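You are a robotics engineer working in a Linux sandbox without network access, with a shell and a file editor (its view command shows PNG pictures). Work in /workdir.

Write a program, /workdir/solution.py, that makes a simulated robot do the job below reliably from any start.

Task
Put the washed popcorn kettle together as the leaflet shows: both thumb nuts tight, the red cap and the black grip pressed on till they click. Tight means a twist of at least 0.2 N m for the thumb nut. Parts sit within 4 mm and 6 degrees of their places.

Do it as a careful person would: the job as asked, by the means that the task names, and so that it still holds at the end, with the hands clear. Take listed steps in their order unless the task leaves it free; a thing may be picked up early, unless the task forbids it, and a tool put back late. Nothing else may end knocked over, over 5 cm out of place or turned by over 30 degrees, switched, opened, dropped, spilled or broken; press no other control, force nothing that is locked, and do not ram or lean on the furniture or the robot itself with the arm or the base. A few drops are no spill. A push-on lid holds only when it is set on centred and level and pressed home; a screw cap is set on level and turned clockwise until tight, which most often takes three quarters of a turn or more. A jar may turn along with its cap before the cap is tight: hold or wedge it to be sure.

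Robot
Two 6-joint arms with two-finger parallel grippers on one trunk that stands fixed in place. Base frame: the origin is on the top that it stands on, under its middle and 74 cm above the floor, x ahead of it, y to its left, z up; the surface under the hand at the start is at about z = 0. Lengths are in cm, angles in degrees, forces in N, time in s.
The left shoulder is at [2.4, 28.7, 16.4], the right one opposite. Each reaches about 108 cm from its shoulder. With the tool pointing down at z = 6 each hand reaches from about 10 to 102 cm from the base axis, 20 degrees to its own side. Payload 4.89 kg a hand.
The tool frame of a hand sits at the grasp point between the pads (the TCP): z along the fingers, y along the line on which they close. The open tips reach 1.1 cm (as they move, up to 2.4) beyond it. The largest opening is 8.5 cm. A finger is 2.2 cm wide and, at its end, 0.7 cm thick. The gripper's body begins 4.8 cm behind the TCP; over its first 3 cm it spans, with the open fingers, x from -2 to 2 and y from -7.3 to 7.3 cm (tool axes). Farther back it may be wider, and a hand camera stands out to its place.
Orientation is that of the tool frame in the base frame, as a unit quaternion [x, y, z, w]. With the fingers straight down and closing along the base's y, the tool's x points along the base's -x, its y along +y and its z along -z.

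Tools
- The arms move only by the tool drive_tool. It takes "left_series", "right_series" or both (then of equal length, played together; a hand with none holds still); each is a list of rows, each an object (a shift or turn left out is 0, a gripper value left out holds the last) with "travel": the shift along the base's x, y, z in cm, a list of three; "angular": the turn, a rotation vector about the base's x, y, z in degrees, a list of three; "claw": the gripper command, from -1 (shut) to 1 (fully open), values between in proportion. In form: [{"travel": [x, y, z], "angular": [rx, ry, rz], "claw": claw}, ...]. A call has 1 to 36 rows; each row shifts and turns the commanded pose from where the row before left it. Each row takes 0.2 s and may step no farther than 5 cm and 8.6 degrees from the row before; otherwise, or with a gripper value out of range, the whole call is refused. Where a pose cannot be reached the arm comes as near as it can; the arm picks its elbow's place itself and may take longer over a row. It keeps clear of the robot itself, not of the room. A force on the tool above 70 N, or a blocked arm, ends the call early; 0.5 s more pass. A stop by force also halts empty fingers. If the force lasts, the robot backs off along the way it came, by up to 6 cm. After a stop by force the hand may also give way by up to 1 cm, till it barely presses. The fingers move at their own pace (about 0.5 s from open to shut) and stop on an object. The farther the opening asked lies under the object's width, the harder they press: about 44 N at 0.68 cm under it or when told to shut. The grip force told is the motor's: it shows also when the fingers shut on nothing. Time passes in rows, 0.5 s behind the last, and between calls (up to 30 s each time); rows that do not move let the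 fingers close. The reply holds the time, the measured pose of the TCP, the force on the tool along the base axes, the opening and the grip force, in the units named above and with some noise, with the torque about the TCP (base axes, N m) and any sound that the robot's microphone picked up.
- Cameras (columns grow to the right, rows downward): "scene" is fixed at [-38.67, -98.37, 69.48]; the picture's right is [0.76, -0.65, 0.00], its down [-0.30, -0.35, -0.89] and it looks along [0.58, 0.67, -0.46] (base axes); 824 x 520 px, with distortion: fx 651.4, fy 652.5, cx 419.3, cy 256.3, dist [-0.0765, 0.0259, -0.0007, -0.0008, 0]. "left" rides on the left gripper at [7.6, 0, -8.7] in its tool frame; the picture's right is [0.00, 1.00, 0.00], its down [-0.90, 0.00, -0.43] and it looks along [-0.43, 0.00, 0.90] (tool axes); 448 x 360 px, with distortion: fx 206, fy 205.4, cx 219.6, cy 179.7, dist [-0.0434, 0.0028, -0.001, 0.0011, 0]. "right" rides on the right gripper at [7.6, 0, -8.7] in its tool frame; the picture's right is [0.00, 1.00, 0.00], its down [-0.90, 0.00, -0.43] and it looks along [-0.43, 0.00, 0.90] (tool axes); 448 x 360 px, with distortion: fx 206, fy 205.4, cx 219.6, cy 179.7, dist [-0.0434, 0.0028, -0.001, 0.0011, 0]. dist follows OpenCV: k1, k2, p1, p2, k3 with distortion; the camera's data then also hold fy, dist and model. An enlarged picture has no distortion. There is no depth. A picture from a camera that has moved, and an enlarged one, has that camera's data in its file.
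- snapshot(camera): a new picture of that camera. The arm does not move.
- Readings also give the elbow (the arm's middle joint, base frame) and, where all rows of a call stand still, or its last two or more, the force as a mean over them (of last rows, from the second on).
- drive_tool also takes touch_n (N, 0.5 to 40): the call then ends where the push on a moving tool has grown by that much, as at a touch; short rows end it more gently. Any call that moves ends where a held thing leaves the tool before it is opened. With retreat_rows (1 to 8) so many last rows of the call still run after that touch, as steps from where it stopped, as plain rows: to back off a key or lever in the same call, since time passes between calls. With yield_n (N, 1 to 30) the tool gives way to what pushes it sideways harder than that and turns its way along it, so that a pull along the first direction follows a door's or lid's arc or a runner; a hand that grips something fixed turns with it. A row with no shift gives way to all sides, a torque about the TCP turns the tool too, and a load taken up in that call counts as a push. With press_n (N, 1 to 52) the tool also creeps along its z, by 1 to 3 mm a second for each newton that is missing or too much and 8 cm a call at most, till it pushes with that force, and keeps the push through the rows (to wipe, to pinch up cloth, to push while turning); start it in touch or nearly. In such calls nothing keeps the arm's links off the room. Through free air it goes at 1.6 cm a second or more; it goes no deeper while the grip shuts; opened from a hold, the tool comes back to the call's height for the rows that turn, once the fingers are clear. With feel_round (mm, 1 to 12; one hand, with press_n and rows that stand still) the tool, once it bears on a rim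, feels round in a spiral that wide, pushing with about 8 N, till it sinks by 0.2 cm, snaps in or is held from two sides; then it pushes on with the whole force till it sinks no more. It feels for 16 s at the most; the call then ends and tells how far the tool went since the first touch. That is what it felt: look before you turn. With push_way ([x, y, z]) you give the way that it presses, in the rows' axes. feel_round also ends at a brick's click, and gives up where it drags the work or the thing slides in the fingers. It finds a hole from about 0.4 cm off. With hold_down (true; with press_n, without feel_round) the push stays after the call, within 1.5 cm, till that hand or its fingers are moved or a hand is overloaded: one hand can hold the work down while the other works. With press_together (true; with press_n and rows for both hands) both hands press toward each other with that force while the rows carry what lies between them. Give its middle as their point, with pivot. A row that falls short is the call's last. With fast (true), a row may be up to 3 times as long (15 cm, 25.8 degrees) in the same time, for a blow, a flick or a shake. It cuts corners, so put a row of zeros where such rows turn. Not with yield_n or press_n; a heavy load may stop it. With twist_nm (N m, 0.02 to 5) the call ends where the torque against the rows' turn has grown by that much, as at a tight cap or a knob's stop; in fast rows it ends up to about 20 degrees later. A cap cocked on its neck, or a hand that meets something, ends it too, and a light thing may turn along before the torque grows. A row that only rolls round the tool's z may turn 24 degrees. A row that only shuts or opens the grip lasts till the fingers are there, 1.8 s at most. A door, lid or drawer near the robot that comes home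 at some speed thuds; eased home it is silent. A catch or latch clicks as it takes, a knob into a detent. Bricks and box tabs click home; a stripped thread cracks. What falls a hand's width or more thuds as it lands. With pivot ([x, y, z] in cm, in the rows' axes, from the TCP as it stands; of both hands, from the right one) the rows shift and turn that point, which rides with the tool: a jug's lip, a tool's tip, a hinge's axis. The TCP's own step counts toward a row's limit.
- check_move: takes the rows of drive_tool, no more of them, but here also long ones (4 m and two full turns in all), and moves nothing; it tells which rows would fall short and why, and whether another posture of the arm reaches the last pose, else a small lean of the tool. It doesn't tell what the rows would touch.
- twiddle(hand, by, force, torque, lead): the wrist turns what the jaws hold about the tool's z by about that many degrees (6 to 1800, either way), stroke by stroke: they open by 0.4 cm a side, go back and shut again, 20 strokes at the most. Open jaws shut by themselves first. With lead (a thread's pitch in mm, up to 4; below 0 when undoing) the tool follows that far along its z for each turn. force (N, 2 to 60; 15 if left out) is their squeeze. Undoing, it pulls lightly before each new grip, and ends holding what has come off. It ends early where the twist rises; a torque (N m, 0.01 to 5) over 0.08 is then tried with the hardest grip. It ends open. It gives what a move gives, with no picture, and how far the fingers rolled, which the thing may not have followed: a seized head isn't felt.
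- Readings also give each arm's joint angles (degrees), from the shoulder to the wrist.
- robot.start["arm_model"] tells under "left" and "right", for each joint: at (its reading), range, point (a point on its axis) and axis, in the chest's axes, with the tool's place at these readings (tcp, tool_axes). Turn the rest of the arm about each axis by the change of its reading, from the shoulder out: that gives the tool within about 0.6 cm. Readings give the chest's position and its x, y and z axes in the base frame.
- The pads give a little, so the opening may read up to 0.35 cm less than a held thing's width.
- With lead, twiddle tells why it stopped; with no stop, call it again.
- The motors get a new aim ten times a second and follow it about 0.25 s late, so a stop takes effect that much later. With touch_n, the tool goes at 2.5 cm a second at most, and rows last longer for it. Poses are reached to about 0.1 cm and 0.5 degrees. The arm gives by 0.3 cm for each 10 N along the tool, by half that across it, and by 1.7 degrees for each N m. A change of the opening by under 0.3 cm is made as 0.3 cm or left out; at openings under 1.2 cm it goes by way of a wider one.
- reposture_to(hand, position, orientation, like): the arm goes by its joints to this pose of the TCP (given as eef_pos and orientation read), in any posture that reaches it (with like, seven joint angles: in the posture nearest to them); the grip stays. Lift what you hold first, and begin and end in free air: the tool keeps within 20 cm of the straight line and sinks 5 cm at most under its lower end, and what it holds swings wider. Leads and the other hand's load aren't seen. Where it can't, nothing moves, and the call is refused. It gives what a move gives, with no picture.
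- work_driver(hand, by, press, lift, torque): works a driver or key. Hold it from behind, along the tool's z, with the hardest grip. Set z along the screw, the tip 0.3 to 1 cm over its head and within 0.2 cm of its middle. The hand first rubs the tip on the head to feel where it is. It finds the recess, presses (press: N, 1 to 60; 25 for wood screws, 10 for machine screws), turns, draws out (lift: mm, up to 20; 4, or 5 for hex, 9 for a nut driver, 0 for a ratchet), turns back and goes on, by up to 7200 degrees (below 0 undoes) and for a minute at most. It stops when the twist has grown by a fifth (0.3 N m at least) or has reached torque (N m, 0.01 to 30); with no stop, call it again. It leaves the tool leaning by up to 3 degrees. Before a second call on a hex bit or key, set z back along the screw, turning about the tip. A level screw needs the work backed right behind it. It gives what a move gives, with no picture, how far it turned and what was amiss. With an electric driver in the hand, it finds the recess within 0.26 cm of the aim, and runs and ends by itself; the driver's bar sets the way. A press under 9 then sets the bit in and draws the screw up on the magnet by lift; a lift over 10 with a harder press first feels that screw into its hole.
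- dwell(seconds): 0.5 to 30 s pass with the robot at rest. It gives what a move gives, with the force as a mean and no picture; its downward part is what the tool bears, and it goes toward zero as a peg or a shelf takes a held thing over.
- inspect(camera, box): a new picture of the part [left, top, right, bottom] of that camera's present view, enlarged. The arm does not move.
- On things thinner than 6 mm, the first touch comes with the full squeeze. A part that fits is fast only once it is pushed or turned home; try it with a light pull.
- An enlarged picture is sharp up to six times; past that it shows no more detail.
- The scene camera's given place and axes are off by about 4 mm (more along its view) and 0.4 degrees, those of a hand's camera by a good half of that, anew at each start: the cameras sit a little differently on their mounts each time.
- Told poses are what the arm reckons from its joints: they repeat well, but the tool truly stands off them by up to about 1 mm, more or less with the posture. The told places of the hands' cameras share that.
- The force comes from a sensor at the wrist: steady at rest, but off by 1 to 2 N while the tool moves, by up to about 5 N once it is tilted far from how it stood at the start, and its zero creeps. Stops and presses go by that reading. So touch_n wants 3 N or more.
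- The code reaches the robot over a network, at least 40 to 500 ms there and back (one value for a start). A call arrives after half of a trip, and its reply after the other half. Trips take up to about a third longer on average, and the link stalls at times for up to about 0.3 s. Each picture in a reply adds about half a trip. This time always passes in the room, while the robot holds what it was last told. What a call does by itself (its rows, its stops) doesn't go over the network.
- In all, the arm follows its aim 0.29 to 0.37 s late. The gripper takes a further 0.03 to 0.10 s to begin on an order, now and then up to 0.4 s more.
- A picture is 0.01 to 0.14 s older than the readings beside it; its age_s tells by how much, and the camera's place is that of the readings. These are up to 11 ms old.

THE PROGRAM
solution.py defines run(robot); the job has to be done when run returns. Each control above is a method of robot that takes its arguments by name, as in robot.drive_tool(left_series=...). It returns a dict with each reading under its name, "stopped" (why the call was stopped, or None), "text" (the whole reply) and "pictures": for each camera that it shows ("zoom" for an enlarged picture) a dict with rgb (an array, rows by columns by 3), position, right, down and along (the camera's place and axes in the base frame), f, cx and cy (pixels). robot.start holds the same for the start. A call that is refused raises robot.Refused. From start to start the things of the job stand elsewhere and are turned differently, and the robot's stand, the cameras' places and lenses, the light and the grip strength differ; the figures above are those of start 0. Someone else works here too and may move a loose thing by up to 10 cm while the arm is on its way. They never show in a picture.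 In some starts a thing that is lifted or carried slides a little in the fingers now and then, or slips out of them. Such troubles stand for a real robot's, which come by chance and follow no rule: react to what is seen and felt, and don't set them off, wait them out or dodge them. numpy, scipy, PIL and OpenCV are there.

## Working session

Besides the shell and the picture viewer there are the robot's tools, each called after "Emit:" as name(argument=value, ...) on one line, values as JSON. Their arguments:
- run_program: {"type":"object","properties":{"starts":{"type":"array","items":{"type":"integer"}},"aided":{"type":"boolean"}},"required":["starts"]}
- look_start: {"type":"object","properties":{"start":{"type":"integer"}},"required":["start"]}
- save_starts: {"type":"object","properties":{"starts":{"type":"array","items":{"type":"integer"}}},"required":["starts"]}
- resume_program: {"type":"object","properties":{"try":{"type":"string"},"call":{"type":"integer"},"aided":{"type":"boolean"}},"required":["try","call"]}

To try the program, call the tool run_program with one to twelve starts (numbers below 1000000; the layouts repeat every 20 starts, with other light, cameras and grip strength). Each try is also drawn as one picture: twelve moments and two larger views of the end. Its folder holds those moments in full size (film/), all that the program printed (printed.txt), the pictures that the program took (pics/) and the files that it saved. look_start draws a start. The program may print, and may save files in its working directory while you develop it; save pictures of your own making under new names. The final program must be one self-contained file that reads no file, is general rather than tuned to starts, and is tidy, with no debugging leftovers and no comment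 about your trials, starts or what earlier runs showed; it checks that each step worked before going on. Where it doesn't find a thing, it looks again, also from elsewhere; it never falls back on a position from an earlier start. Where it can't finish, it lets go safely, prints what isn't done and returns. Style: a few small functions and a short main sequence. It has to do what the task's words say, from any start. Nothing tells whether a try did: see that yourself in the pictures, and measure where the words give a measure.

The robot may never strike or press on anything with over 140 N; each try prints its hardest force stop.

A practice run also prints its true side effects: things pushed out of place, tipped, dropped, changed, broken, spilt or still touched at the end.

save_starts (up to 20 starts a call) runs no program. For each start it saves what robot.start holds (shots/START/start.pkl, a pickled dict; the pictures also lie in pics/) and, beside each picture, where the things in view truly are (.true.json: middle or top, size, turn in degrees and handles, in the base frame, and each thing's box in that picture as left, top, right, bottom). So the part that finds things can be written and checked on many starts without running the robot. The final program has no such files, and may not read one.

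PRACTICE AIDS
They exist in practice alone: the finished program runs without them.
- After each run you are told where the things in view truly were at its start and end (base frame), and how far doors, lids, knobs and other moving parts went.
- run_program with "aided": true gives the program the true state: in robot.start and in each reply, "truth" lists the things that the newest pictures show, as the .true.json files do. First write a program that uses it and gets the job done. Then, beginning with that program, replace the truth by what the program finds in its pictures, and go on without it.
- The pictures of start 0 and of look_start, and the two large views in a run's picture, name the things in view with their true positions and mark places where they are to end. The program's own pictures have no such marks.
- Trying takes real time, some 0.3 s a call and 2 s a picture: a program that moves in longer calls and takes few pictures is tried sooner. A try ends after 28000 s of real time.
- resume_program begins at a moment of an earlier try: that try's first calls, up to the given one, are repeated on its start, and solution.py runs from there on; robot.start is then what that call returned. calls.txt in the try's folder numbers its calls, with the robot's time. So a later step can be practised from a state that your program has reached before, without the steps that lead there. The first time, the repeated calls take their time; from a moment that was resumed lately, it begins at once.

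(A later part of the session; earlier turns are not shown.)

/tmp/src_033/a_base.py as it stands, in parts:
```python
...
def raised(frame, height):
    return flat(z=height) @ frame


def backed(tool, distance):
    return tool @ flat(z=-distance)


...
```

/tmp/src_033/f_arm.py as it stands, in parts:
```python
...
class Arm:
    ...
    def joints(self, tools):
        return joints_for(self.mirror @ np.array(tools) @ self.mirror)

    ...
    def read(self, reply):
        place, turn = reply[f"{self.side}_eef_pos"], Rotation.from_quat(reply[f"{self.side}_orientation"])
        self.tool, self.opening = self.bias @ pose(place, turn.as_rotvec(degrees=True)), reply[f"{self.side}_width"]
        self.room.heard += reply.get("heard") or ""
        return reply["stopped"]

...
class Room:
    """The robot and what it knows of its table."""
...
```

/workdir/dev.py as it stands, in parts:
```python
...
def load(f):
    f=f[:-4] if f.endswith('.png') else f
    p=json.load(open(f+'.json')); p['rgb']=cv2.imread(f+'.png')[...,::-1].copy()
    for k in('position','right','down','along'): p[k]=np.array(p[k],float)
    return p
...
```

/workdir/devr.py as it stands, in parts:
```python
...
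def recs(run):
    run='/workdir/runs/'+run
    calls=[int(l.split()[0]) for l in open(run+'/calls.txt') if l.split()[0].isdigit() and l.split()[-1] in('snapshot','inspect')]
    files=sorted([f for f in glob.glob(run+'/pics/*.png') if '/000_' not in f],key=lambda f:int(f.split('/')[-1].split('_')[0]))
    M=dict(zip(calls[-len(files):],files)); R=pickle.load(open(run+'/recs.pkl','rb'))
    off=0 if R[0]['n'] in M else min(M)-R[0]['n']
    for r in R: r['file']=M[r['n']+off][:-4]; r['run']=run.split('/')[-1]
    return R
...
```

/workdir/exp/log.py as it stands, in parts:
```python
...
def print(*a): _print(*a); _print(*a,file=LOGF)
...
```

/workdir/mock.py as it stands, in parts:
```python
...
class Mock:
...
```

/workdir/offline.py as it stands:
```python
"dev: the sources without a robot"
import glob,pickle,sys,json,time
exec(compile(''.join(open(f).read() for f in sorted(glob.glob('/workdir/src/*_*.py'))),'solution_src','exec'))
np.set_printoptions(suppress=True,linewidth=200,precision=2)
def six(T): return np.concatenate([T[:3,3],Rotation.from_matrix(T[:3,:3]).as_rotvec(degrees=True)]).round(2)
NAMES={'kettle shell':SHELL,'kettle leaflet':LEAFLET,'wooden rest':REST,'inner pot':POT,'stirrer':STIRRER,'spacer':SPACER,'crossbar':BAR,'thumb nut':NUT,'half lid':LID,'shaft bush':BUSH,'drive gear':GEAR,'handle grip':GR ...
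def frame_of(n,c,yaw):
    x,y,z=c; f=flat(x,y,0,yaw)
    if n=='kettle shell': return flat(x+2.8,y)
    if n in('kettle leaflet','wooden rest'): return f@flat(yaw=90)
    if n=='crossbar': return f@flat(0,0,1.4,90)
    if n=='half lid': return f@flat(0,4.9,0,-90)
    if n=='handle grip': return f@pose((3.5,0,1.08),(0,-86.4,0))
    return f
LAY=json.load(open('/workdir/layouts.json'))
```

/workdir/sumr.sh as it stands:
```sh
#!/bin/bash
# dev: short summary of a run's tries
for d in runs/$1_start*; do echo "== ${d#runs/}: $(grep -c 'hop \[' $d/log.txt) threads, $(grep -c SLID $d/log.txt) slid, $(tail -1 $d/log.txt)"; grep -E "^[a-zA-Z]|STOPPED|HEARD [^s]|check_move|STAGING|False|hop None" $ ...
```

Emit:
run_program(starts=[126,127,128,129,131,132,134,135,139,140,141,142], aided=false)

```text
start 126: the program ran to its end; ended at 1451 s after 691 calls; force stops 0; side effects: none; picture: runs/033_start126/film.png
truly, at the start (base frame, cm): inner pot middle [61.8, 17.5, 4.1], turned 23.0 degrees; stirrer middle [26.0, -34.1, 6.3], turned 100.0 degrees; crossbar middle [43.9, -36.0, 1.7], turned -82.0 degrees; spacer middle [37.8, -46.7, 0.8], turned -157.0 degrees; half lid middle [3.2, 14.2, 1.5], turned -160.0 degrees; spacer middle [50.5, -50.3, 0.8], turned 14.0 degrees; half lid middle [41.5, 20.1, 1.5], turned -64.0 degrees; shaft bush middle [18.2, -48.7, 0.7], turned -83.0 degrees; drive gear middle [35.2, 35.5, 0.8], turned -50.0 degrees; thumb nut middle [55.1, -7.6, 0.8], turned 10.0 degrees; thumb nut middle [27.3, -49.0, 0.8], turned 21.0 degrees; shaft cap middle [38.3, -52.1, 0.9], turned 164.0 degrees; handle grip middle [25.3, 33.0, 1.3], turned 69.0 degrees; kettle leaflet middle [64.3, -38.5, 13.3], turned -89.0 degrees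; pod stand leaflet middle [88.6, 22.0, 13.3], turned 90.0 degrees; wooden rest middle [43.9, -36.0, 0.7], turned -82.0 degrees
truly, at the end (base frame, cm): inner pot middle [35.0, -7.1, 6.3], turned -24.0 degrees; crossbar middle [35.0, -7.0, 10.8], turned 90.0 degrees; spacer middle [35.0, 3.4, 9.8], turned 97.0 degrees; half lid middle [30.0, -7.0, 11.2], turned -90.0 degrees; spacer middle [34.9, -17.4, 9.8], turned 104.0 degrees; half lid middle [39.9, -7.1, 11.2], turned 90.0 degrees; drive gear middle [35.0, -7.1, 13.3], turned -1.0 degrees; thumb nut middle [34.9, -17.4, 11.8], turned -43.0 degrees; thumb nut middle [35.0, 3.4, 11.8], turned -46.0 degrees; shaft cap middle [35.0, -7.1, 15.0], turned 88.0 degrees; handle grip middle [22.0, -7.0, 10.3], turned 60.0 degrees
inner pot: the left arm was stopped on its way
crossbar: the right arm was stopped on its way
crossbar: the right arm was stopped on its way
half lid: the fingers did not get it
half lid: it is not where it was seen
The kettle is put together.

start 127: the program ran to its end; ended at 1121 s after 616 calls; force stops 0; side effects: none; picture: runs/033_start127/film.png
truly, at the start (base frame, cm): inner pot middle [59.1, 24.4, 4.1], turned -125.0 degrees; stirrer middle [22.6, -18.4, 6.3], turned -87.0 degrees; crossbar middle [45.4, -28.2, 1.7], turned -87.0 degrees; spacer middle [35.4, -37.7, 0.8], turned -130.0 degrees; half lid middle [14.1, 27.7, 1.5], turned 90.0 degrees; spacer middle [12.1, -29.6, 0.8], turned -26.0 degrees; half lid middle [29.1, 20.6, 1.5], turned -4.0 degrees; shaft bush middle [49.7, -0.5, 0.7], turned -166.0 degrees; drive gear middle [31.7, 34.0, 0.8], turned 36.0 degrees; thumb nut middle [37.6, -20.0, 0.8], turned 40.0 degrees; thumb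 nut middle [26.7, -43.0, 0.8], turned 102.0 degrees; shaft cap middle [32.8, -25.9, 0.9], turned -69.0 degrees; handle grip middle [37.6, 45.3, 1.3], turned 72.0 degrees; kettle leaflet middle [63.2, -16.6, 13.3], turned -89.0 degrees; wooden rest middle [45.4, -28.2, 0.7], turned -87.0 degrees; kettle shell middle [32.2, 3.0, 6.2], turned -90.0 degrees
truly, at the end (base frame, cm): inner pot middle [35.0, 2.9, 6.3], turned -109.0 degrees; stirrer middle [35.0, 3.0, 8.8], turned -92.0 degrees; crossbar middle [34.9, 3.0, 10.8], turned 90.0 degrees; spacer middle [35.0, 13.4, 9.8], turned 110.0 degrees; half lid middle [39.8, 2.9, 11.2], turned 90.0 degrees; spacer middle [34.9, -7.4, 9.8], turned -115.0 degrees; half lid middle [30.0, 3.1, 11.2], turned -91.0 degrees; shaft bush middle [35.0, 3.0, 11.8], turned -130.0 degrees; drive gear middle [35.0, 3.0, 13.3], turned 88.0 degrees; thumb nut middle [34.9, -7.4, 11.8], turned 16.0 degrees; thumb nut middle [35.0, 13.4, 11.8], turned 20.0 degrees; shaft cap middle [35.0, 3.0, 15.0], turned -10.0 degrees; handle grip middle [22.0, 3.0, 10.3], turned 56.0 degrees
spacer: the fingers did not get it
spacer: it is not where it was seen
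The kettle is put together.

start 128: the program ran to its end; ended at 1415 s after 610 calls; force stops 0; side effects: none; picture: runs/033_start128/film.png
truly, at the start (base frame, cm): inner pot middle [48.5, 30.1, 4.1], turned 115.0 degrees; stirrer middle [21.4, -31.9, 6.3], turned 179.0 degrees; crossbar middle [40.9, -22.3, 1.7], turned -72.0 degrees; half lid middle [6.5, 16.9, 1.5], turned 9.0 degrees; spacer middle [47.9, -47.4, 0.8], turned -11.0 degrees; half lid middle [28.4, 25.8, 1.5], turned -88.0 degrees; shaft bush middle [45.0, -37.2, 0.7], turned -151.0 degrees; drive gear middle [22.7, 48.0, 0.8], turned 117.0 degrees; thumb nut middle [25.7, -42.9, 0.8], turned -88.0 degrees; thumb nut middle [28.9, -14.2, 0.8], turned -129.0 degrees; shaft cap middle [49.6, -27.9, 0.9], turned 57.0 degrees; handle grip middle [47.6, 47.9, 1.3], turned -175.0 degrees; kettle shell middle [32.2, 3.0, 6.2], turned -90.0 degrees; kettle leaflet middle [63.8, -27.1, 13.3], turned -88.0 degrees; wooden rest middle [40.9, -22.3, 0.7], turned -72.0 degrees
truly, at the end (base frame, cm): inner pot middle [35.1, 3.0, 6.3], turned 114.0 degrees; stirrer middle [35.0, 3.0, 8.8], turned 89.0 degrees; crossbar middle [35.0, 3.0, 10.8], turned -90.0 degrees; spacer middle [34.9, -7.5, 9.8], turned -21.0 degrees; half lid middle [39.9, 2.9, 11.2], turned 90.0 degrees; half lid middle [30.1, 3.0, 11.2], turned -91.0 degrees; shaft bush middle [35.1, 3.0, 11.8], turned -100.0 degrees; drive gear middle [35.0, 3.0, 13.3], turned 89.0 degrees; thumb nut middle [35.0, 13.4, 11.8], turned -158.0 degrees; thumb nut middle [34.9, -7.4, 11.8], turned -153.0 degrees; shaft cap middle [35.0, 3.0, 15.0], turned 72.0 degrees; handle grip middle [22.0, 3.0, 10.3], turned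 46.0 degrees
shaft bush: it could not be lifted
The kettle is put together.

start 129: the program ran to its end; ended at 1236 s after 639 calls; force stops 0; side effects: none; picture: runs/033_start129/film.png
truly, at the start (base frame, cm): inner pot middle [57.2, 29.1, 4.1], turned 157.0 degrees; stirrer middle [26.1, -21.1, 6.3], turned -111.0 degrees; crossbar middle [42.7, -27.2, 1.7], turned -89.0 degrees; spacer middle [40.4, -47.4, 0.8], turned -99.0 degrees; half lid middle [15.5, 22.9, 1.5], turned 156.0 degrees; spacer middle [36.4, -39.9, 0.8], turned -59.0 degrees; half lid middle [31.0, 25.8, 1.5], turned -89.0 degrees; shaft bush middle [47.3, -37.9, 0.7], turned -118.0 degrees; drive gear middle [39.9, 42.6, 0.8], turned -13.0 degrees; thumb nut middle [22.4, -38.8, 0.8], turned 158.0 degrees; thumb nut middle [11.9, -21.1, 0.8], turned -155.0 degrees; shaft cap middle [29.9, -45.5, 0.9], turned -42.0 degrees; handle grip middle [41.2, 53.5, 1.3], turned -123.0 degrees; kettle leaflet middle [63.9, -24.0, 13.3], turned -90.0 degrees; wooden rest middle [42.7, -27.2, 0.7], turned -89.0 degrees; kettle shell middle [32.2, 3.0, 6.2], turned -90.0 degrees
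truly, at the end (base frame, cm): inner pot middle [35.0, 2.9, 6.3], turned 141.0 degrees; stirrer middle [35.0, 3.0, 8.8], turned -91.0 degrees; crossbar middle [35.0, 3.0, 10.8], turned -91.0 degrees; half lid middle [39.9, 2.9, 11.2], turned 90.0 degrees; spacer middle [34.8, -7.4, 9.8], turned -165.0 degrees; half lid middle [30.0, 3.0, 11.2], turned -91.0 degrees; drive gear middle [35.0, 3.0, 13.3], turned 89.0 degrees; thumb nut middle [35.1, 13.4, 11.8], turned 59.0 degrees; thumb nut middle [34.9, -7.4, 11.8], turned 77.0 degrees; shaft cap middle [35.0, 3.0, 15.0], turned -104.0 degrees; handle grip middle [22.0, 3.1, 10.3], turned -38.0 degrees
black grip: it could not be lifted
The kettle is put together.

start 131: the program ran to its end; ended at 634 s after 333 calls; force stops 0; side effects: none; picture: runs/033_start131/film.png
truly, at the start (base frame, cm): inner pot middle [59.0, 28.5, 4.1], turned -178.0 degrees; stirrer middle [22.0, -18.9, 6.3], turned 0.0 degrees; crossbar middle [42.8, -24.7, 1.7], turned -84.0 degrees; spacer middle [46.1, -45.6, 0.8], turned -107.0 degrees; half lid middle [8.5, 13.5, 1.5], turned -2.0 degrees; spacer middle [24.7, -30.9, 0.8], turned 104.0 degrees; half lid middle [36.6, 31.8, 1.5], turned -76.0 degrees; shaft bush middle [40.6, -43.0, 0.7], turned -11.0 degrees; drive gear middle [34.4, 45.7, 0.8], turned -83.0 degrees; thumb nut middle [22.9, -39.4, 0.8], turned -114.0 degrees; thumb nut middle [33.1, -17.0, 0.8], turned -7.0 degrees; shaft cap middle [29.8, -34.9, 0.9], turned -76.0 degrees; handle grip middle [19.1, 36.6, 1.3], turned 96.0 degrees; kettle leaflet middle [61.7, -19.8, 13.3], turned -82.0 degrees; wooden rest middle [42.8, -24.7, 0.7], turned -84.0 degrees; kettle shell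 middle [32.2, 3.0, 6.2], turned -90.0 degrees
truly, at the end (base frame, cm): inner pot middle [35.0, 3.0, 6.3], turned 168.0 degrees; stirrer middle [35.0, 3.0, 8.8], turned -1.0 degrees; crossbar middle [35.0, 3.0, 10.8], turned 90.0 degrees; half lid middle [8.5, 13.5, 1.5], turned -2.0 degrees; spacer middle [35.0, 13.5, 9.8], turned 30.0 degrees; half lid middle [36.6, 31.8, 1.5], turned -76.0 degrees; shaft bush middle [40.6, -43.0, 0.7], turned -11.0 degrees; drive gear middle [34.4, 45.7, 0.8], turned -83.0 degrees; thumb nut middle [22.9, -39.4, 0.8], turned -114.0 degrees; thumb nut middle [35.0, 13.4, 11.8], turned -17.0 degrees; shaft cap middle [29.8, -34.9, 0.9], turned -76.0 degrees; handle grip middle [19.1, 36.6, 1.3], turned 96.0 degrees
Stopped: the thumb nut could not be fastened. Not done: thumb nut, thumb nut, half lid, half lid, shaft bush, drive gear, black grip, red cap.

start 132: the program ran to its end; ended at 1277 s after 608 calls; force stops 0; side effects: none; picture: runs/033_start132/film.png
truly, at the start (base frame, cm): inner pot middle [56.6, 25.3, 4.1], turned -22.0 degrees; stirrer middle [19.4, -20.2, 6.3], turned 137.0 degrees; crossbar middle [44.8, -22.7, 1.7], turned -85.0 degrees; spacer middle [46.9, 2.1, 0.8], turned -106.0 degrees; half lid middle [11.8, 27.8, 1.5], turned -137.0 degrees; spacer middle [36.4, -19.6, 0.8], turned -103.0 degrees; half lid middle [36.7, 26.5, 1.5], turned -76.0 degrees; shaft bush middle [37.2, -28.9, 0.7], turned -167.0 degrees; drive gear middle [20.4, 47.3, 0.8], turned -150.0 degrees; thumb nut middle [30.4, -40.7, 0.8], turned 173.0 degrees; thumb nut middle [30.9, -35.4, 0.8], turned 139.0 degrees; shaft cap middle [23.5, -41.9, 0.9], turned -173.0 degrees; handle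 grip middle [37.7, 44.8, 1.3], turned 61.0 degrees; kettle leaflet middle [63.2, -24.4, 13.3], turned -92.0 degrees; wooden rest middle [44.8, -22.7, 0.7], turned -85.0 degrees; kettle shell middle [32.2, 3.0, 6.2], turned -90.0 degrees
truly, at the end (base frame, cm): inner pot middle [34.9, 3.0, 6.3], turned 8.0 degrees; stirrer middle [34.9, 3.0, 8.8], turned 179.0 degrees; crossbar middle [34.9, 3.0, 10.8], turned -90.0 degrees; spacer middle [34.9, -7.4, 9.8], turned -129.0 degrees; half lid middle [39.8, 3.0, 11.2], turned 90.0 degrees; spacer middle [35.0, 13.4, 9.8], turned -38.0 degrees; half lid middle [30.0, 2.9, 11.2], turned -90.0 degrees; shaft bush middle [34.9, 3.0, 11.8], turned -171.0 degrees; drive gear middle [34.9, 3.0, 13.3], turned 179.0 degrees; thumb nut middle [35.0, 13.4, 11.8], turned 76.0 degrees; thumb nut middle [34.9, -7.4, 11.8], turned 11.0 degrees; shaft cap middle [34.9, 3.0, 15.0], turned 98.0 degrees; handle grip middle [22.0, 3.0, 10.3], turned 75.0 degrees
The kettle is put together.

start 134: the program ran to its end; ended at 1117 s after 492 calls; force stops 0; side effects: pk grip is still touched; picture: runs/033_start134/film.png
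truly, at the start (base frame, cm): inner pot middle [49.9, 8.7, 4.1], turned -83.0 degrees; stirrer middle [26.2, -31.2, 6.3], turned 87.0 degrees; crossbar middle [43.4, -32.9, 1.7], turned -89.0 degrees; half lid middle [10.3, 26.6, 1.5], turned -102.0 degrees; spacer middle [26.5, -53.3, 0.8], turned 118.0 degrees; half lid middle [23.5, 20.4, 1.5], turned -80.0 degrees; shaft bush middle [25.5, -44.9, 0.7], turned 0.0 degrees; drive gear middle [31.6, 36.1, 0.8], turned 98.0 degrees; thumb nut middle [32.6, -47.4, 0.8], turned 146.0 degrees; thumb nut middle [9.0, -14.5, 0.8], turned -143.0 degrees; shaft cap middle [31.2, -42.8, 0.9], turned 79.0 degrees; handle grip middle [48.2, 29.1, 1.3], turned 7.0 degrees; pod stand leaflet middle [83.6, 22.0, 13.3], turned 90.0 degrees; kettle shell middle [27.2, -7.0, 6.2], turned -90.0 degrees
truly, at the end (base frame, cm): inner pot middle [30.0, -7.1, 6.3], turned -113.0 degrees; stirrer middle [30.0, -7.1, 8.8], turned -1.0 degrees; crossbar middle [30.0, -7.0, 10.8], turned 90.0 degrees; spacer middle [29.9, -17.4, 9.8], turned -159.0 degrees; half lid middle [25.1, -7.1, 11.2], turned -91.0 degrees; half lid middle [34.9, -7.1, 11.2], turned 90.0 degrees; shaft bush middle [30.0, -7.0, 11.8], turned -30.0 degrees; drive gear middle [29.9, -7.1, 13.3], turned 179.0 degrees; thumb nut middle [30.0, 3.4, 11.8], turned 61.0 degrees; thumb nut middle [29.9, -17.4, 11.8], turned 150.0 degrees; shaft cap middle [31.2, -42.8, 0.9], turned 79.0 degrees; handle grip middle [48.3, 29.0, 4.3], turned 23.0 degrees; pod stand leaflet middle [83.6, 22.0, 13.3], turned 90.0 degrees; kettle shell middle [27.2, -7.0, 6.2], turned -91.0 degrees
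black grip: there is no way to its seat
Stopped: the black grip can't be put back. Not done: black grip, red cap.

start 135: the program ran to its end; ended at 1428 s after 629 calls; force stops 0; side effects: none; picture: runs/033_start135/film.png
truly, at the start (base frame, cm): inner pot middle [51.5, 27.2, 4.1], turned -155.0 degrees; stirrer middle [30.6, -25.8, 6.3], turned -85.0 degrees; crossbar middle [47.0, -24.3, 1.7], turned -85.0 degrees; spacer middle [36.7, -47.6, 0.8], turned 105.0 degrees; half lid middle [24.0, 32.4, 1.5], turned 100.0 degrees; spacer middle [8.1, -6.5, 0.8], turned 89.0 degrees; half lid middle [10.2, 22.5, 1.5], turned -109.0 degrees; shaft bush middle [40.5, -36.8, 0.7], turned -31.0 degrees; drive gear middle [44.7, 43.6, 0.8], turned 93.0 degrees; thumb nut middle [15.2, -33.5, 0.8], turned -155.0 degrees; thumb nut middle [33.9, -38.3, 0.8], turned 34.0 degrees; shaft cap middle [5.8, -19.1, 0.9], turned 171.0 degrees; handle grip middle [27.6, 54.3, 1.3], turned -104.0 degrees; kettle leaflet middle [63.8, -26.7, 13.3], turned -90.0 degrees; wooden rest middle [47.0, -24.3, 0.7], turned -85.0 degrees; kettle shell middle [32.2, 3.0, 6.2], turned -90.0 degrees
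truly, at the end (base frame, cm): inner pot middle [35.0, 2.9, 6.3], turned -125.0 degrees; stirrer middle [35.0, 2.9, 8.8], turned -91.0 degrees; crossbar middle [34.9, 3.0, 10.8], turned -91.0 degrees; half lid middle [30.0, 3.0, 11.2], turned -90.0 degrees; half lid middle [39.9, 2.9, 11.2], turned 90.0 degrees; shaft bush middle [35.0, 2.9, 11.8], turned -121.0 degrees; drive gear middle [35.0, 2.9, 13.3], turned 89.0 degrees; thumb nut middle [34.8, -7.4, 11.8], turned 47.0 degrees; thumb nut middle [35.0, 13.4, 11.8], turned -49.0 degrees; shaft cap middle [35.0, 2.9, 15.0], turned -161.0 degrees; handle grip middle [21.9, 3.1, 10.3], turned 52.0 degrees
The kettle is put together.

start 139: the program ran to its end; ended at 1399 s after 581 calls; force stops 0; side effects: none; picture: runs/033_start139/film.png
truly, at the start (base frame, cm): inner pot middle [58.2, 18.6, 4.1], turned 31.0 degrees; stirrer middle [26.3, -26.2, 6.3], turned -95.0 degrees; crossbar middle [46.1, -30.4, 1.7], turned -91.0 degrees; spacer middle [10.3, -20.7, 0.8], turned 175.0 degrees; half lid middle [19.6, 20.2, 1.5], turned 94.0 degrees; spacer middle [15.1, -7.5, 0.8], turned 76.0 degrees; half lid middle [36.8, 22.9, 1.5], turned -90.0 degrees; shaft bush middle [25.6, -41.8, 0.7], turned -40.0 degrees; thumb nut middle [31.6, -40.5, 0.8], turned -121.0 degrees; thumb nut middle [42.0, -45.5, 0.8], turned -107.0 degrees; shaft cap middle [21.2, -41.2, 0.9], turned 58.0 degrees; handle grip middle [37.1, 38.9, 1.3], turned -88.0 degrees; kettle leaflet middle [63.6, -34.2, 13.3], turned -90.0 degrees; kettle shell middle [32.2, -2.0, 6.2], turned -90.0 degrees; wooden rest middle [46.1, -30.4, 0.7], turned -91.0 degrees; decaf pod carton middle [85.5, -24.0, 5.0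], turned 95.0 degrees
truly, at the end (base frame, cm): inner pot middle [35.0, -2.1, 6.3], turned -14.0 degrees; stirrer middle [35.0, -2.0, 8.8], turned -92.0 degrees; crossbar middle [34.9, -2.0, 10.8], turned 90.0 degrees; spacer middle [35.1, 8.4, 9.8], turned 54.0 degrees; half lid middle [30.0, -2.0, 11.2], turned -91.0 degrees; spacer middle [34.8, -12.4, 9.8], turned 77.0 degrees; half lid middle [39.9, -2.1, 11.2], turned 89.0 degrees; shaft bush middle [35.0, -2.0, 11.8], turned -87.0 degrees; drive gear middle [35.0, -2.0, 13.3], turned 88.0 degrees; thumb nut middle [35.1, 8.4, 11.8], turned 140.0 degrees; thumb nut middle [34.8, -12.4, 11.8], turned -100.0 degrees; shaft cap middle [35.0, -2.0, 15.0], turned -17.0 degrees; handle grip middle [21.9, -1.9, 10.3], turned 61.0 degrees
The kettle is put together.

start 140: the program ran to its end; ended at 1435 s after 734 calls; force stops 0; side effects: none; picture: runs/033_start140/film.png
truly, at the start (base frame, cm): inner pot middle [54.0, 12.7, 4.1], turned -177.0 degrees; stirrer middle [29.0, -25.0, 6.3], turned -65.0 degrees; crossbar middle [46.3, -32.7, 1.7], turned -91.0 degrees; spacer middle [34.2, -45.7, 0.8], turned 179.0 degrees; half lid middle [21.1, 32.3, 1.5], turned -81.0 degrees; spacer middle [17.4, -18.5, 0.8], turned 4.0 degrees; half lid middle [36.2, 25.0, 1.5], turned -83.0 degrees; shaft bush middle [36.5, -39.2, 0.7], turned 169.0 degrees; drive gear middle [35.5, 45.9, 0.8], turned 143.0 degrees; thumb nut middle [26.9, -37.7, 0.8], turned -99.0 degrees; shaft cap middle [28.6, -46.0, 0.9], turned 119.0 degrees; handle grip middle [15.3, 5.6, 1.3], turned 49.0 degrees; kettle leaflet middle [62.4, -26.1, 13.3], turned -92.0 degrees; wooden rest middle [46.3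, -32.7, 0.7], turned -91.0 degrees; kettle shell middle [32.2, -2.0, 6.2], turned -90.0 degrees
truly, at the end (base frame, cm): inner pot middle [34.9, -2.1, 6.3], turned 153.0 degrees; stirrer middle [35.0, -2.0, 8.8], turned -91.0 degrees; crossbar middle [34.9, -2.0, 10.8], turned 90.0 degrees; half lid middle [30.0, -2.1, 11.2], turned -90.0 degrees; spacer middle [34.9, -12.4, 9.8], turned -40.0 degrees; half lid middle [39.9, -2.1, 11.2], turned 89.0 degrees; shaft bush middle [34.9, -2.0, 11.8], turned 94.0 degrees; drive gear middle [35.0, -2.0, 13.3], turned 179.0 degrees; thumb nut middle [35.0, 8.4, 11.8], turned 164.0 degrees; thumb nut middle [34.9, -12.4, 11.8], turned -179.0 degrees; shaft cap middle [35.0, -2.0, 15.0], turned 45.0 degrees; handle grip middle [22.0, -1.9, 10.3], turned 74.0 degrees
crossbar: it could not be lifted
The kettle is put together.

start 141: the program ran to its end; ended at 1648 s after 868 calls; force stops 0; side effects: none; picture: runs/033_start141/film.png
truly, at the start (base frame, cm): inner pot middle [54.5, 17.1, 4.1], turned -172.0 degrees; stirrer middle [29.0, -30.0, 6.3], turned -65.0 degrees; crossbar middle [46.2, -32.3, 1.7], turned -111.0 degrees; spacer middle [10.9, -18.2, 0.8], turned 79.0 degrees; half lid middle [4.4, 16.9, 1.5], turned 112.0 degrees; spacer middle [14.5, -22.3, 0.8], turned 140.0 degrees; half lid middle [21.2, 15.7, 1.5], turned -49.0 degrees; shaft bush middle [38.5, -47.0, 0.7], turned -174.0 degrees; drive gear middle [40.3, 43.0, 0.8], turned 79.0 degrees; thumb nut middle [45.7, -54.6, 0.8], turned -97.0 degrees; thumb nut middle [4.4, -30.3, 0.8], turned 173.0 degrees; shaft cap middle [20.2, -44.7, 0.9], turned -143.0 degrees; handle grip middle [25.5, 36.6, 1.3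], turned -111.0 degrees
truly, at the end (base frame, cm): inner pot middle [35.0, -7.0, 6.3], turned 159.0 degrees; stirrer middle [35.0, -7.0, 8.8], turned -92.0 degrees; crossbar middle [34.9, -7.0, 10.8], turned -90.0 degrees; spacer middle [34.8, -17.4, 9.8], turned 18.0 degrees; half lid middle [30.0, -7.0, 11.2], turned -90.0 degrees; spacer middle [35.1, 3.3, 9.8], turned 20.0 degrees; half lid middle [39.8, -7.0, 11.2], turned 90.0 degrees; drive gear middle [35.0, -7.0, 13.3], turned 178.0 degrees; thumb nut middle [35.0, 3.4, 11.8], turned -44.0 degrees; thumb nut middle [34.9, -17.4, 11.8], turned 103.0 degrees; shaft cap middle [35.0, -7.0, 15.0], turned 141.0 degrees; handle grip middle [22.0, -7.0, 10.3], turned -74.0 degrees
thumb nut: it is not on its seat
The kettle is put together.

start 142: the program ran to its end; ended at 1183 s after 570 calls; force stops 0; side effects: none; picture: runs/033_start142/film.png
truly, at the start (base frame, cm): inner pot middle [53.8, 26.6, 4.1], turned 84.0 degrees; stirrer middle [24.5, -26.9, 6.3], turned -11.0 degrees; crossbar middle [44.9, -22.3, 1.7], turned -85.0 degrees; half lid middle [33.6, 24.7, 1.5], turned 99.0 degrees; spacer middle [37.3, -26.2, 0.8], turned -18.0 degrees; half lid middle [43.1, 43.2, 1.5], turned 164.0 degrees; shaft bush middle [22.7, -46.8, 0.7], turned 66.0 degrees; thumb nut middle [28.3, -40.5, 0.8], turned -166.0 degrees; thumb nut middle [33.2, -11.9, 0.8], turned -82.0 degrees; shaft cap middle [33.8, -42.3, 0.9], turned 128.0 degrees; handle grip middle [11.0, 12.7, 1.3], turned 116.0 degrees; kettle leaflet middle [63.3, -30.0, 13.3], turned -92.0 degrees; wooden rest middle [44.9, -22.3, 0.7], turned -85.0 degrees; pod stand leaflet middle [88.6, 32.0, 13.3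], turned 90.0 degrees; kettle shell middle [32.2, 3.0, 6.2], turned -90.0 degrees; decaf pod carton middle [85.5, -19.0, 5.0], turned 95.0 degrees
truly, at the end (base frame, cm): inner pot middle [35.0, 3.0, 6.3], turned 129.0 degrees; stirrer middle [35.0, 3.0, 8.8], turned -1.0 degrees; crossbar middle [35.0, 3.0, 10.8], turned -90.0 degrees; half lid middle [39.8, 3.0, 11.2], turned 90.0 degrees; spacer middle [35.1, 13.4, 9.8], turned 55.0 degrees; half lid middle [30.0, 3.1, 11.2], turned -90.0 degrees; drive gear middle [35.0, 3.0, 13.3], turned 89.0 degrees; thumb nut middle [35.0, 13.4, 11.8], turned 97.0 degrees; thumb nut middle [34.9, -7.4, 11.8], turned -74.0 degrees; shaft cap middle [35.0, 3.0, 15.0], turned 52.0 degrees; handle grip middle [22.0, 3.0, 10.3], turned -60.0 degrees
The kettle is put together.
```

```bash
cd /workdir; echo 131; awk '/===== thumb/{f=1} f' runs/033_start131/log.txt | grep -v -E "see . .* 0\.[0-4][0-9] at" | cut -c1-260 | uniq | tail -28; echo 134;  awk '/===== black/{f=1} f' runs/033_start134/log.txt | cut -c1-230 | uniq | head -24
```

```text
131
274  365 ===== thumb nut [ 33.3 -17. ] real 355
278  371    see r stud 0.96 at [35.12 13.34  0.  ] yaw -0.3 tilt 0 n 48 d [-0.02 -0.02] -0.0 
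282  377    see r thumb nut 0.85 at [ 33.17 -17.02   0.  ] yaw -0.5 tilt 0 n 117 d [-0.18  0.03] -0.0 
282  377    see r thumb nut 0.55 at [ 34.08 -16.71   0.4 ] yaw 19.1 tilt 42 n 116 d [0.03 0.35] 19.6 
287  385    shut 0.90 w 2.56 [-0.02  0.05  0.    0.    0.   -0.  ]
287  385    free 0.88 w 2.56 [ 0.    0.01  0.01  0.64 -0.46  0.01]
289  387   took right lean 0/0 hold [0.01 0.   2.82] w 2.56
292  392    free 0.77 w 2.56 [-0.   -0.02  0.05  0.25  0.2   0.  ]
292  392   firm  w 2.56
297  400     sink -0.01 [35.11 13.39 14.74] F [-0.4, -0.2, -0.7] calls 1
297  400   thread 0.64 hop [0. 0. 0.]
299  402     sink 0.60 [35.12 13.35 14.5 ] F [-0.4, 0.1, -0.1] calls 2
299  402   lower True part-seat [-0.01  0.02 -0.  ]
302  406    see r thumb nut 0.85 at [35.09 13.35 11.68] yaw -0.3 tilt 0 n 117 d [-0.03  0.01] -0.0 
308  478   twiddle 1050.0 7 [35.11, 13.34, 14.27] [-1.0, -0.5, -0.8]
309  539   twiddle 900.0 6 [35.07, 13.31, 14.18] [-0.5, 0.4, -0.6]
310  573   STOPPED twiddle the twist at the wrist rose to the torque asked for
310  573   twiddle 202.0 4 [35.09, 13.36, 14.18] [-0.7, 0.0, -0.8]
312  576   screw_down thumb nut False
317  595   STOPPED twiddle the twist at the wrist rose to the torque asked for
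317  595   twiddle 16.0 2 [35.04, 13.36, 14.2] [-0.5, -0.3, -1.0]
319  598   screw_down thumb nut False
327  622   STOPPED twiddle the twist at the wrist rose to the torque asked for
327  622   twiddle 16.0 2 [35.06, 13.36, 14.23] [1.0, -0.4, -0.6]
329  624   screw_down thumb nut False
Stopped: the thumb nut could not be fastened. Not done: thumb nut, thumb nut, half lid, half lid, shaft bush, drive gear, black grip, red cap.
333  634 END real 705 cpu 27
134
477 1091 ===== black grip [52.  29.5] real 1275
478 1091    see l peg 1.00 at [17.02 -6.87  0.01] yaw -0.3 tilt 0 n 56 d [-0.03  0.1 ] 0.0 
482 1102    see l black grip 0.95 at [51.84 29.39  1.08] yaw 7.0 tilt 86 n 149 d [-0.11 -0.09] -0.6 
482 1102    see l black grip 0.42 at [44.96 28.91  1.08] yaw -176.9 tilt 86 n 146 d [-0.07  0.36] -4.5 
490 1114    shut 0.98 w 2.76 [ 0.    0.03 -0.06  1.54  0.    0.1 ]
490 1114    free 0.98 w 2.76 [-0.01 -0.    0.   -0.05 -0.51 -0.  ]
492 1117   took left lean 26/60 hold [ 4.37 -0.14  4.43] w 2.76
492 1117   ! travel NoWay the left arm has no free way
black grip: there is no way to its seat
492 1117   >> put_back
492 1117   ! travel NoWay the left arm has no free way
492 1117   ! put_back Trouble the black grip can't be put back
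492 1117   ! fit_on Trouble the black grip can't be put back
Stopped: the black grip can't be put back. Not done: black grip, red cap.
492 1117   >> put_back
492 1117   ! travel NoWay the left arm has no free way
492 1117   ! put_back Trouble the black grip can't be put back
492 1117   ! travel NoWay the right arm has no free way
492 1117 END real 1294 cpu 35
```

```bash
cd /workdir && ./sumr.sh 033 150 12 | grep -v check_move | grep -v "^The kettle"; grep -h "STOPPED twiddle" runs/02*/printed.txt runs/031*/printed.txt runs/033*/log.txt | cut -c10-250 | sort | uniq -c
```

```text
== 033_start126: 16 threads, 4 slid, 691 1450 END real 1576 cpu 52
120  169   STOPPED drive_tool stopped in row 5 (left hand): the held thing left the tool; the commanded pose is now the measured one
inner pot: the left arm was stopped on its way
275  413   STOPPED drive_tool stopped in row 5 (right hand): the held thing left the tool; the commanded pose is now the measured one
crossbar: the right arm was stopped on its way
301  452   HEARD thud
301  452   STOPPED drive_tool stopped in row 18 (right hand): the held thing left the tool; the commanded pose is now the measured one
crossbar: the right arm was stopped on its way
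half lid: the fingers did not get it
half lid: it is not where it was seen
== 033_start127: 16 threads, 7 slid, 616 1121 END real 1415 cpu 47
spacer: the fingers did not get it
spacer: it is not where it was seen
== 033_start128: 16 threads, 6 slid, 610 1415 END real 1614 cpu 45
456 1111   STOPPED drive_tool stopped in row 2 (right hand): the held thing left the tool; the commanded pose is now the measured one
shaft bush: it could not be lifted
== 033_start129: 16 threads, 5 slid, 639 1236 END real 1473 cpu 44
523 1035   STOPPED drive_tool stopped in row 2 (left hand): the held thing left the tool; the commanded pose is now the measured one
black grip: it could not be lifted
544 1064   >> STAGING [41.49 32.  ] tilt 86 -> 86
== 033_start131: 9 threads, 1 slid, 333  634 END real 705 cpu 27
312  576   screw_down thumb nut False
Stopped: the thumb nut could not be fastened. Not done: thumb nut, thumb nut, half lid, half lid, shaft bush, drive gear, black grip, red cap.
== 033_start132: 16 threads, 3 slid, 608 1277 END real 1486 cpu 43
== 033_start134: 14 threads, 2 slid, 492 1117 END real 1294 cpu 35
black grip: there is no way to its seat
Stopped: the black grip can't be put back. Not done: black grip, red cap.
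== 033_start135: 16 threads, 6 slid, 629 1428 END real 1614 cpu 45
534 1235   >> STAGING [28.47 34.47] tilt 86 -> 86
== 033_start139: 16 threads, 4 slid, 581 1399 END real 1577 cpu 40
== 033_start140: 16 threads, 10 slid, 734 1435 END real 1723 cpu 44
267  384   STOPPED drive_tool stopped in row 2 (right hand): the held thing left the tool; the commanded pose is now the measured one
crossbar: it could not be lifted
== 033_start141: 17 threads, 8 slid, 868 1648 END real 1997 cpu 65
480  844   thread 0.64 hop None
480  844   lower False part-seat [ 0.21 -0.24  0.49]
538  920   HEARD thud
550  937   sight thumb nut False
thumb nut: it is not on its seat
== 033_start142: 16 threads, 3 slid, 570 1182 END real 1388 cpu 44
     68   STOPPED twiddle the twist at the wrist rose to the torque asked for
```

```bash
cd /workdir && cat > /tmp/f2.py <<'E'
exec(open('/workdir/mock.py').read().split("if __name__")[0])
np.set_printoptions(suppress=True,precision=1,linewidth=200)
R=pickle.load(open('runs/033_start134/recs.pkl','rb'))
r=[r for r in R if r['n']==490][0]
room=Room(Mock()); arm=room.arms[1]
for h in (0,1,2,2.5,3,5): print(h,arm.joints([raised(r['tool'],h)]))
print(arm.joints([backed(r['tool'],7)]))
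p=pickle.load(open('/workdir/shots/0/start.pkl','rb')) if glob.glob('shots/0') else pickle.load(open(glob.glob('shots/*/start.pkl')[0],'rb'))
print(p['arm_model']['right'])
E
python3 /tmp/f2.py | cut -c1-1500; awk '$1>=385 && $1<=640' runs/033_start141/log.txt | grep -v -E "see . .* 0\.[0-4][0-9] at" | cut -c1-120 | uniq | head -90
```

```text
0 [[nan nan nan nan nan nan]]
1 [[nan nan nan nan nan nan]]
2 [[nan nan nan nan nan nan]]
2.5 [[nan nan nan nan nan nan]]
3 [[nan nan nan nan nan nan]]
5 [[nan nan nan nan nan nan]]
[[   3.4   -6.2  150.8  170.6   94.4 -170.5]]
{'at': [-14.54, 2.82, 0.0, 94.78, 97.61, 89.95, -14.58], 'range': [[-170.0, 170.0], [-95.0, 112.0], [0.0, 0.0], [2.0, 164.0], [-66.0, 273.0], [-170.0, 170.0], [-175.0, 175.0]], 'point': [[6.0, -42.0, 0.0], [9.47, -28.64, 0.0], [9.47, -28.64, 0.0], [8.2, -41.85, 42.45], [45.81, -51.61, 37.27], [49.0, -39.31, 37.27], [58.68, -41.82, 27.27]], 'axis': [[0.0, 0.0, 1.0], [0.2511, 0.968, 0.0], [0.0, 0.0, 0.0], [0.2511, 0.968, 0.0], [-0.2511, -0.968, 0.0], [-0.968, 0.2511, -0.0002], [0.0004, 0.0007, -1.0]], 'slides': [False, False, False, False, False, False, False], 'tcp': [58.69, -41.81, 13.07], 'tool_axes': [[-1.0, -0.0005, -0.0004], [-0.0005, 1.0, 0.0007], [0.0004, 0.0007, -1.0]]}
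386  716     sink 0.37 [ 35.59 -18.05  14.87] F [1.0, 0.2, 0.8] calls 2
390  721     sink 0.37 [ 35.83 -18.04  14.87] F [0.8, 0.2, 1.2] calls 2
394  727     sink 0.35 [ 35.67 -17.98  14.85] F [0.6, 0.5, 0.7] calls 2
401  736     sink 0.36 [ 35.67 -18.21  14.86] F [0.9, 0.1, 0.8] calls 2
406  743     sink 0.37 [ 35.77 -17.94  14.87] F [0.9, 0.6, 0.9] calls 2
410  748     sink 0.38 [ 35.79 -18.16  14.88] F [0.6, 0.3, 0.7] calls 2
417  758     sink 0.36 [ 35.63 -17.99  14.86] F [0.7, 0.1, 1.1] calls 2
421  764     sink 0.37 [ 35.54 -18.14  14.87] F [0.6, 0.3, 0.8] calls 2
428  773     sink 0.32 [ 35.89 -17.96  14.82] F [1.0, 0.4, 0.6] calls 2
432  778     sink 0.34 [ 35.92 -18.17  14.84] F [0.8, 0.4, 0.5] calls 2
439  788     sink 0.34 [ 35.82 -17.84  14.84] F [1.3, -0.2, 0.6] calls 2
446  797     sink 0.33 [ 35.81 -18.25  14.83] F [0.9, 0.2, 0.9] calls 2
453  807     sink 0.34 [ 35.54 -18.04  14.84] F [0.1, 0.1, 0.9] calls 2
458  814     sink 0.34 [ 35.98 -18.04  14.84] F [0.5, 0.3, 1.1] calls 2
462  819     sink 0.32 [ 35.64 -17.87  14.82] F [0.3, 0.1, 0.7] calls 2
469  829     sink 0.34 [ 35.62 -18.3   14.84] F [0.6, 0.5, 1.0] calls 2
473  834     sink 0.30 [ 35.84 -17.83  14.8 ] F [1.0, -0.1, 0.9] calls 2
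480  844     sink 0.24 [ 35.92 -18.31  14.74] F [0.6, -0.4, -0.3] calls 2
480  844   thread 0.64 hop None
480  844   lower False part-seat [ 0.21 -0.24  0.49]
484  847    free 0.97 w 2.56 [-0.06  0.28  0.12  1.48 -0.99  0.01]
484  847   SLID [-0.06  0.28  0.11  1.48 -0.99  0.02] w 2.56
487  849    free 0.97 w 2.56 [ 0.05  0.1   0.04  0.78 -0.07 -0.  ]
487  849   firm  w 2.56
492  857     sink 0.42 [ 35.48 -18.02  14.79] F [0.6, 0.2, 1.0] calls 2
499  867     sink 0.40 [ 35.42 -17.93  14.77] F [0.8, 0.2, 1.0] calls 2
506  876     sink 0.40 [ 35.67 -17.98  14.77] F [0.7, 0.4, 1.4] calls 2
512  885     sink 0.34 [ 35.42 -17.77  14.71] F [-0.4, 0.5, 0.4] calls 2
519  894     sink 0.43 [ 35.47 -18.13  14.8 ] F [0.6, 0.6, 1.4] calls 2
526  904     sink 0.39 [ 35.55 -17.88  14.76] F [0.3, -0.1, 1.3] calls 2
530  909     sink 0.40 [ 35.53 -18.11  14.77] F [0.7, 0.1, 0.9] calls 2
535  916     sink 0.03 [ 35.28 -17.83  14.4 ] F [0.3, 0.0, -0.2] calls 2
535  916   thread 0.64 hop [-0.18  0.1   0.  ]
537  918     sink 0.72 [ 35.29 -17.81  14.24] F [0.3, 0.4, 1.0] calls 2
537  918   lower True part-seat [-0.2   0.18  0.12]
538  920   HEARD thud
550  937   sight thumb nut False
550  937   >> find
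559  946    see r thumb nut 0.57 at [ 4.64 -7.58  0.4 ] yaw 84.6 tilt 42 n 122 d [-0.04  0.93] 85.1 
559  946    see r thumb nut 0.73 at [ 5.21 -7.72  1.28] yaw 46.0 tilt 90 n 167 d [0.46 0.79] 46.5 
559  946    see r thumb nut 0.51 at [ 3.75 -8.37  1.5 ] yaw 179.5 tilt 180 n 165 d [-0.26  0.13] 0.0 
563  952    see r stud 0.96 at [ 34.97 -17.38  -0.01] yaw 0.1 tilt 0 n 48 d [-0.02  0.05] -0.0 
569  977   travel l [ -0. -13.   8.] lean 44 24s
570  977    see l thumb nut 0.82 at [ 5.33 -7.61  1.28] yaw 45.8 tilt 90 n 122 d [0.12 0.1 ] -0.2 
570  977    see l thumb nut 0.83 at [ 5.33 -7.61  1.28] yaw 45.8 tilt 90 n 122 d [0.33 0.32] -0.2 
578  990    shut 0.52 w 2.56 [ 0.    0.13  0.02 -1.12 -0.   -0.  ]
578  990    free 0.62 w 2.56 [ 0.21  0.03  0.03  1.01  1.26 -0.  ]
580  992   took left lean 45/44 hold [ 0.92 -0.07  2.69] w 2.56
582 1006   travel l [ 36. -16.  19.] lean 44 14s
583 1006    free 0.96 w 2.56 [ 0.38 -0.09  0.08  0.79 -1.41 -0.  ]
583 1006   SLID [ 0.38 -0.09  0.06  0.79 -1.41 -0.04] w 2.56
586 1008    free 0.99 w 2.56 [ 0.25 -0.02  0.04 -0.16 -0.25 -0.  ]
586 1008   firm  w 2.56
593 1019     sink 0.46 [ 35.45 -16.57  14.86] F [2.5, 0.0, 0.9] calls 2
600 1028     sink 0.44 [ 35.38 -16.65  14.84] F [2.5, 0.0, 0.8] calls 2
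604 1034     sink 0.45 [ 35.53 -16.57  14.85] F [2.7, 0.3, 0.8] calls 2
608 1040     sink 0.45 [ 35.37 -16.48  14.85] F [2.4, 0.2, 0.7] calls 2
612 1045     sink 0.44 [ 35.37 -16.71  14.84] F [2.3, 0.1, 0.4] calls 2
617 1052     sink 0.44 [ 35.46 -16.52  14.84] F [2.6, -0.1, 0.5] calls 2
621 1057     sink 0.44 [ 35.49 -16.67  14.84] F [2.4, 0.2, 0.7] calls 2
628 1067     sink 0.45 [ 35.26 -16.5   14.85] F [2.6, 0.1, 1.0] calls 2
635 1076     sink 0.46 [ 35.19 -16.68  14.86] F [2.2, 0.1, 1.2] calls 2
```

```bash
cd /workdir && awk '$1>=345 && $1<=385' runs/033_start141/log.txt | grep -v -E "see . .* 0\.[0-4][0-9] at" | cut -c1-120 | uniq | tail -16; awk '$1>=636 && $1<=690' runs/033_start141/log.txt | cut -c1-120 | head -8; echo; for f in runs/02[78]*/printed.txt runs/031*/printed.txt runs/033*/log.txt; do awk -v d=${f:5:13} '/=====/{p=$4" "$5; s=""} / took /{l=$4" "$6" "$8$9$10$11; s=""} /SLID/{s=s" SLID"} / hop /{ if ($0 !~ /hop \[0. 0. 0.\]/) {$1="";$2=""; print d,p,l,s,$0} }' $f; done
```

```text
348  656   STOPPED twiddle the twist at the wrist rose to the torque asked for
348  656   twiddle 200.0 4 [34.98, 3.38, 13.87] [0.4, 1.4, -0.3]
350  660   screw_down thumb nut True
350  660 ===== thumb nut [  4.4 -30.4] real 777
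354  665    see r stud 1.00 at [ 34.97 -17.37  -0.01] yaw 0.1 tilt 0 n 48 d [-0.02  0.06] -0.0 
358  672    see r thumb nut 0.90 at [  4.43 -30.22   0.  ] yaw -0.5 tilt 0 n 121 d [0.03 0.16] -0.0 
358  672    see r thumb nut 0.51 at [  4.45 -29.11   0.4 ] yaw 88.6 tilt 42 n 166 d [-0.65  1.28] 89.1 
366  685    shut 0.73 w 2.56 [-0.03 -0.02  0.    0.    0.   -0.  ]
366  685    free 0.80 w 2.56 [ 0.01  0.27  0.05 -0.13 -0.28 -0.  ]
368  687   took right lean 44/44 hold [ 0.91 -0.06  2.81] w 2.56
371  697   travel r [ 36. -18.  19.] lean 44 10s
372  697    free 1.00 w 2.56 [ 0.08  0.34  0.06  0.61  0.38 -0.  ]
372  697   SLID [0.08 0.34 0.05 0.61 0.38 0.  ] w 2.56
375  699    free 1.00 w 2.56 [ 0.01  0.13  0.03  0.33 -0.2   0.  ]
375  699   firm  w 2.56
382  710     sink 0.38 [ 35.69 -18.12  14.88] F [0.9, -0.3, 0.2] calls 2
642 1086     sink 0.03 [ 35.6  -16.39  14.43] F [3.5, 2.2, 0.1] calls 2
642 1086   thread 0.64 hop [0.18 0.1  0.  ]
644 1089     sink 0.68 [ 35.6  -16.37  14.23] F [2.5, 0.6, 0.9] calls 2
644 1089   lower True part-seat [0.16 0.21 0.08]
647 1092    see l thumb nut 0.81 at [ 34.98 -17.47  11.68] yaw 0.1 tilt 0 n 121 d [ 0.01 -0.09] -0.0 
652 1105   travel r [ 35. -17.  21.] lean 0 11s
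658 1179   twiddle 1050.0 7 [34.93, -17.42, 14.24] [0.1, 1.3, -0.3]
659 1241   twiddle 900.0 6 [34.93, -17.46, 13.92] [-0.2, 1.9, -0.5]

027_start79/p red cap right 30/30 [-0.69-0.023.07]w    thread 0.85 hop [-0.06 -0.1 0. ]
028_start100/ thumb nut left 29/29 [0.79-0.3.02]    thread 0.64 hop [0. 0.21 0. ]
028_start93/p shaft bush right 45/45 [0.46-0.3.27]    thread 4.0 hop [-0.12 0. 0. ]
028_start93/p shaft bush right 45/45 [0.46-0.3.27]  SLID SLID   thread 4.0 hop [-0.12 0.21 0. ]
028_start93/p shaft bush right 45/45 [0.46-0.3.27]  SLID SLID SLID   thread 4.0 hop None
028_start94/p thumb nut right 15/15 [-0.32-0.013.06]w  SLID   thread 0.64 hop [-0.06 -0.1 0. ]
028_start95/p thumb nut right 15/15 [-0.34-0.023.06]w    thread 0.64 hop [-0.12 0. 0. ]
031_start118/ red cap right 45/44 [-0.69-0.3.01]w    thread 0.85 hop [0.12 0. 0. ]
031_start121/ thumb nut right 0/0 [0.07-0.022.8    thread 0.64 hop [-0.12 0. 0. ]
031_start121/ thumb nut right 44/44 [0.82-0.032.81]  SLID   thread 0.64 hop [ 0.12 -0.21 0. ]
031_start124/ crossbar [ right 20/20 [-0.09-0.061.85]w    thread 1.72 hop [-0.12 0. 0. ]
031_start125/ half lid left 30/30 [5.52-0.031.56]  SLID SLID   thread 0.9 hop [0.06 0.1 0. ]
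033_start127/ half lid left 0/0 [1.264.653.92]w  SLID   thread 0.9 hop [-0.12 0. 0. ]
033_start132/ crossbar [ right 0/0 [0.02-0.011.9    thread 4.5 hop [-0.12 0. 0. ]
033_start132/ crossbar [ right 0/0 [0.02-0.011.9    thread 1.72 hop [0.12 0. 0. ]
033_start139/ thumb nut right 0/0 [0.02-0.012.78]    thread 0.64 hop [-0.12 0. 0. ]
033_start139/ red cap right 29/30 [-0.74-0.3.05]w    thread 0.85 hop [-0.12 0. 0. ]
033_start140/ black grip left 18/74 [4.65-0.043.21]  SLID SLID   thread 2.13 hop [-0.12 -0.21 0. ]
033_start141/ spacer [ right 14/14 [-0.31-0.012.87]w    thread 3.3 hop [-0.12 0. 0. ]
033_start141/ thumb nut right 0/0 [-0.04-0.2.81]w    thread 0.64 hop [-0.06 -0.1 0. ]
033_start141/ thumb nut right 44/44 [0.91-0.062.81]  SLID   thread 0.64 hop None
033_start141/ thumb nut right 44/44 [0.91-0.062.81]  SLID SLID   thread 0.64 hop [-0.18 0.1 0. ]
033_start141/ thumb nut left 45/44 [0.92-0.072.69]  SLID   thread 0.64 hop [0.18 0.1 0. ]
```

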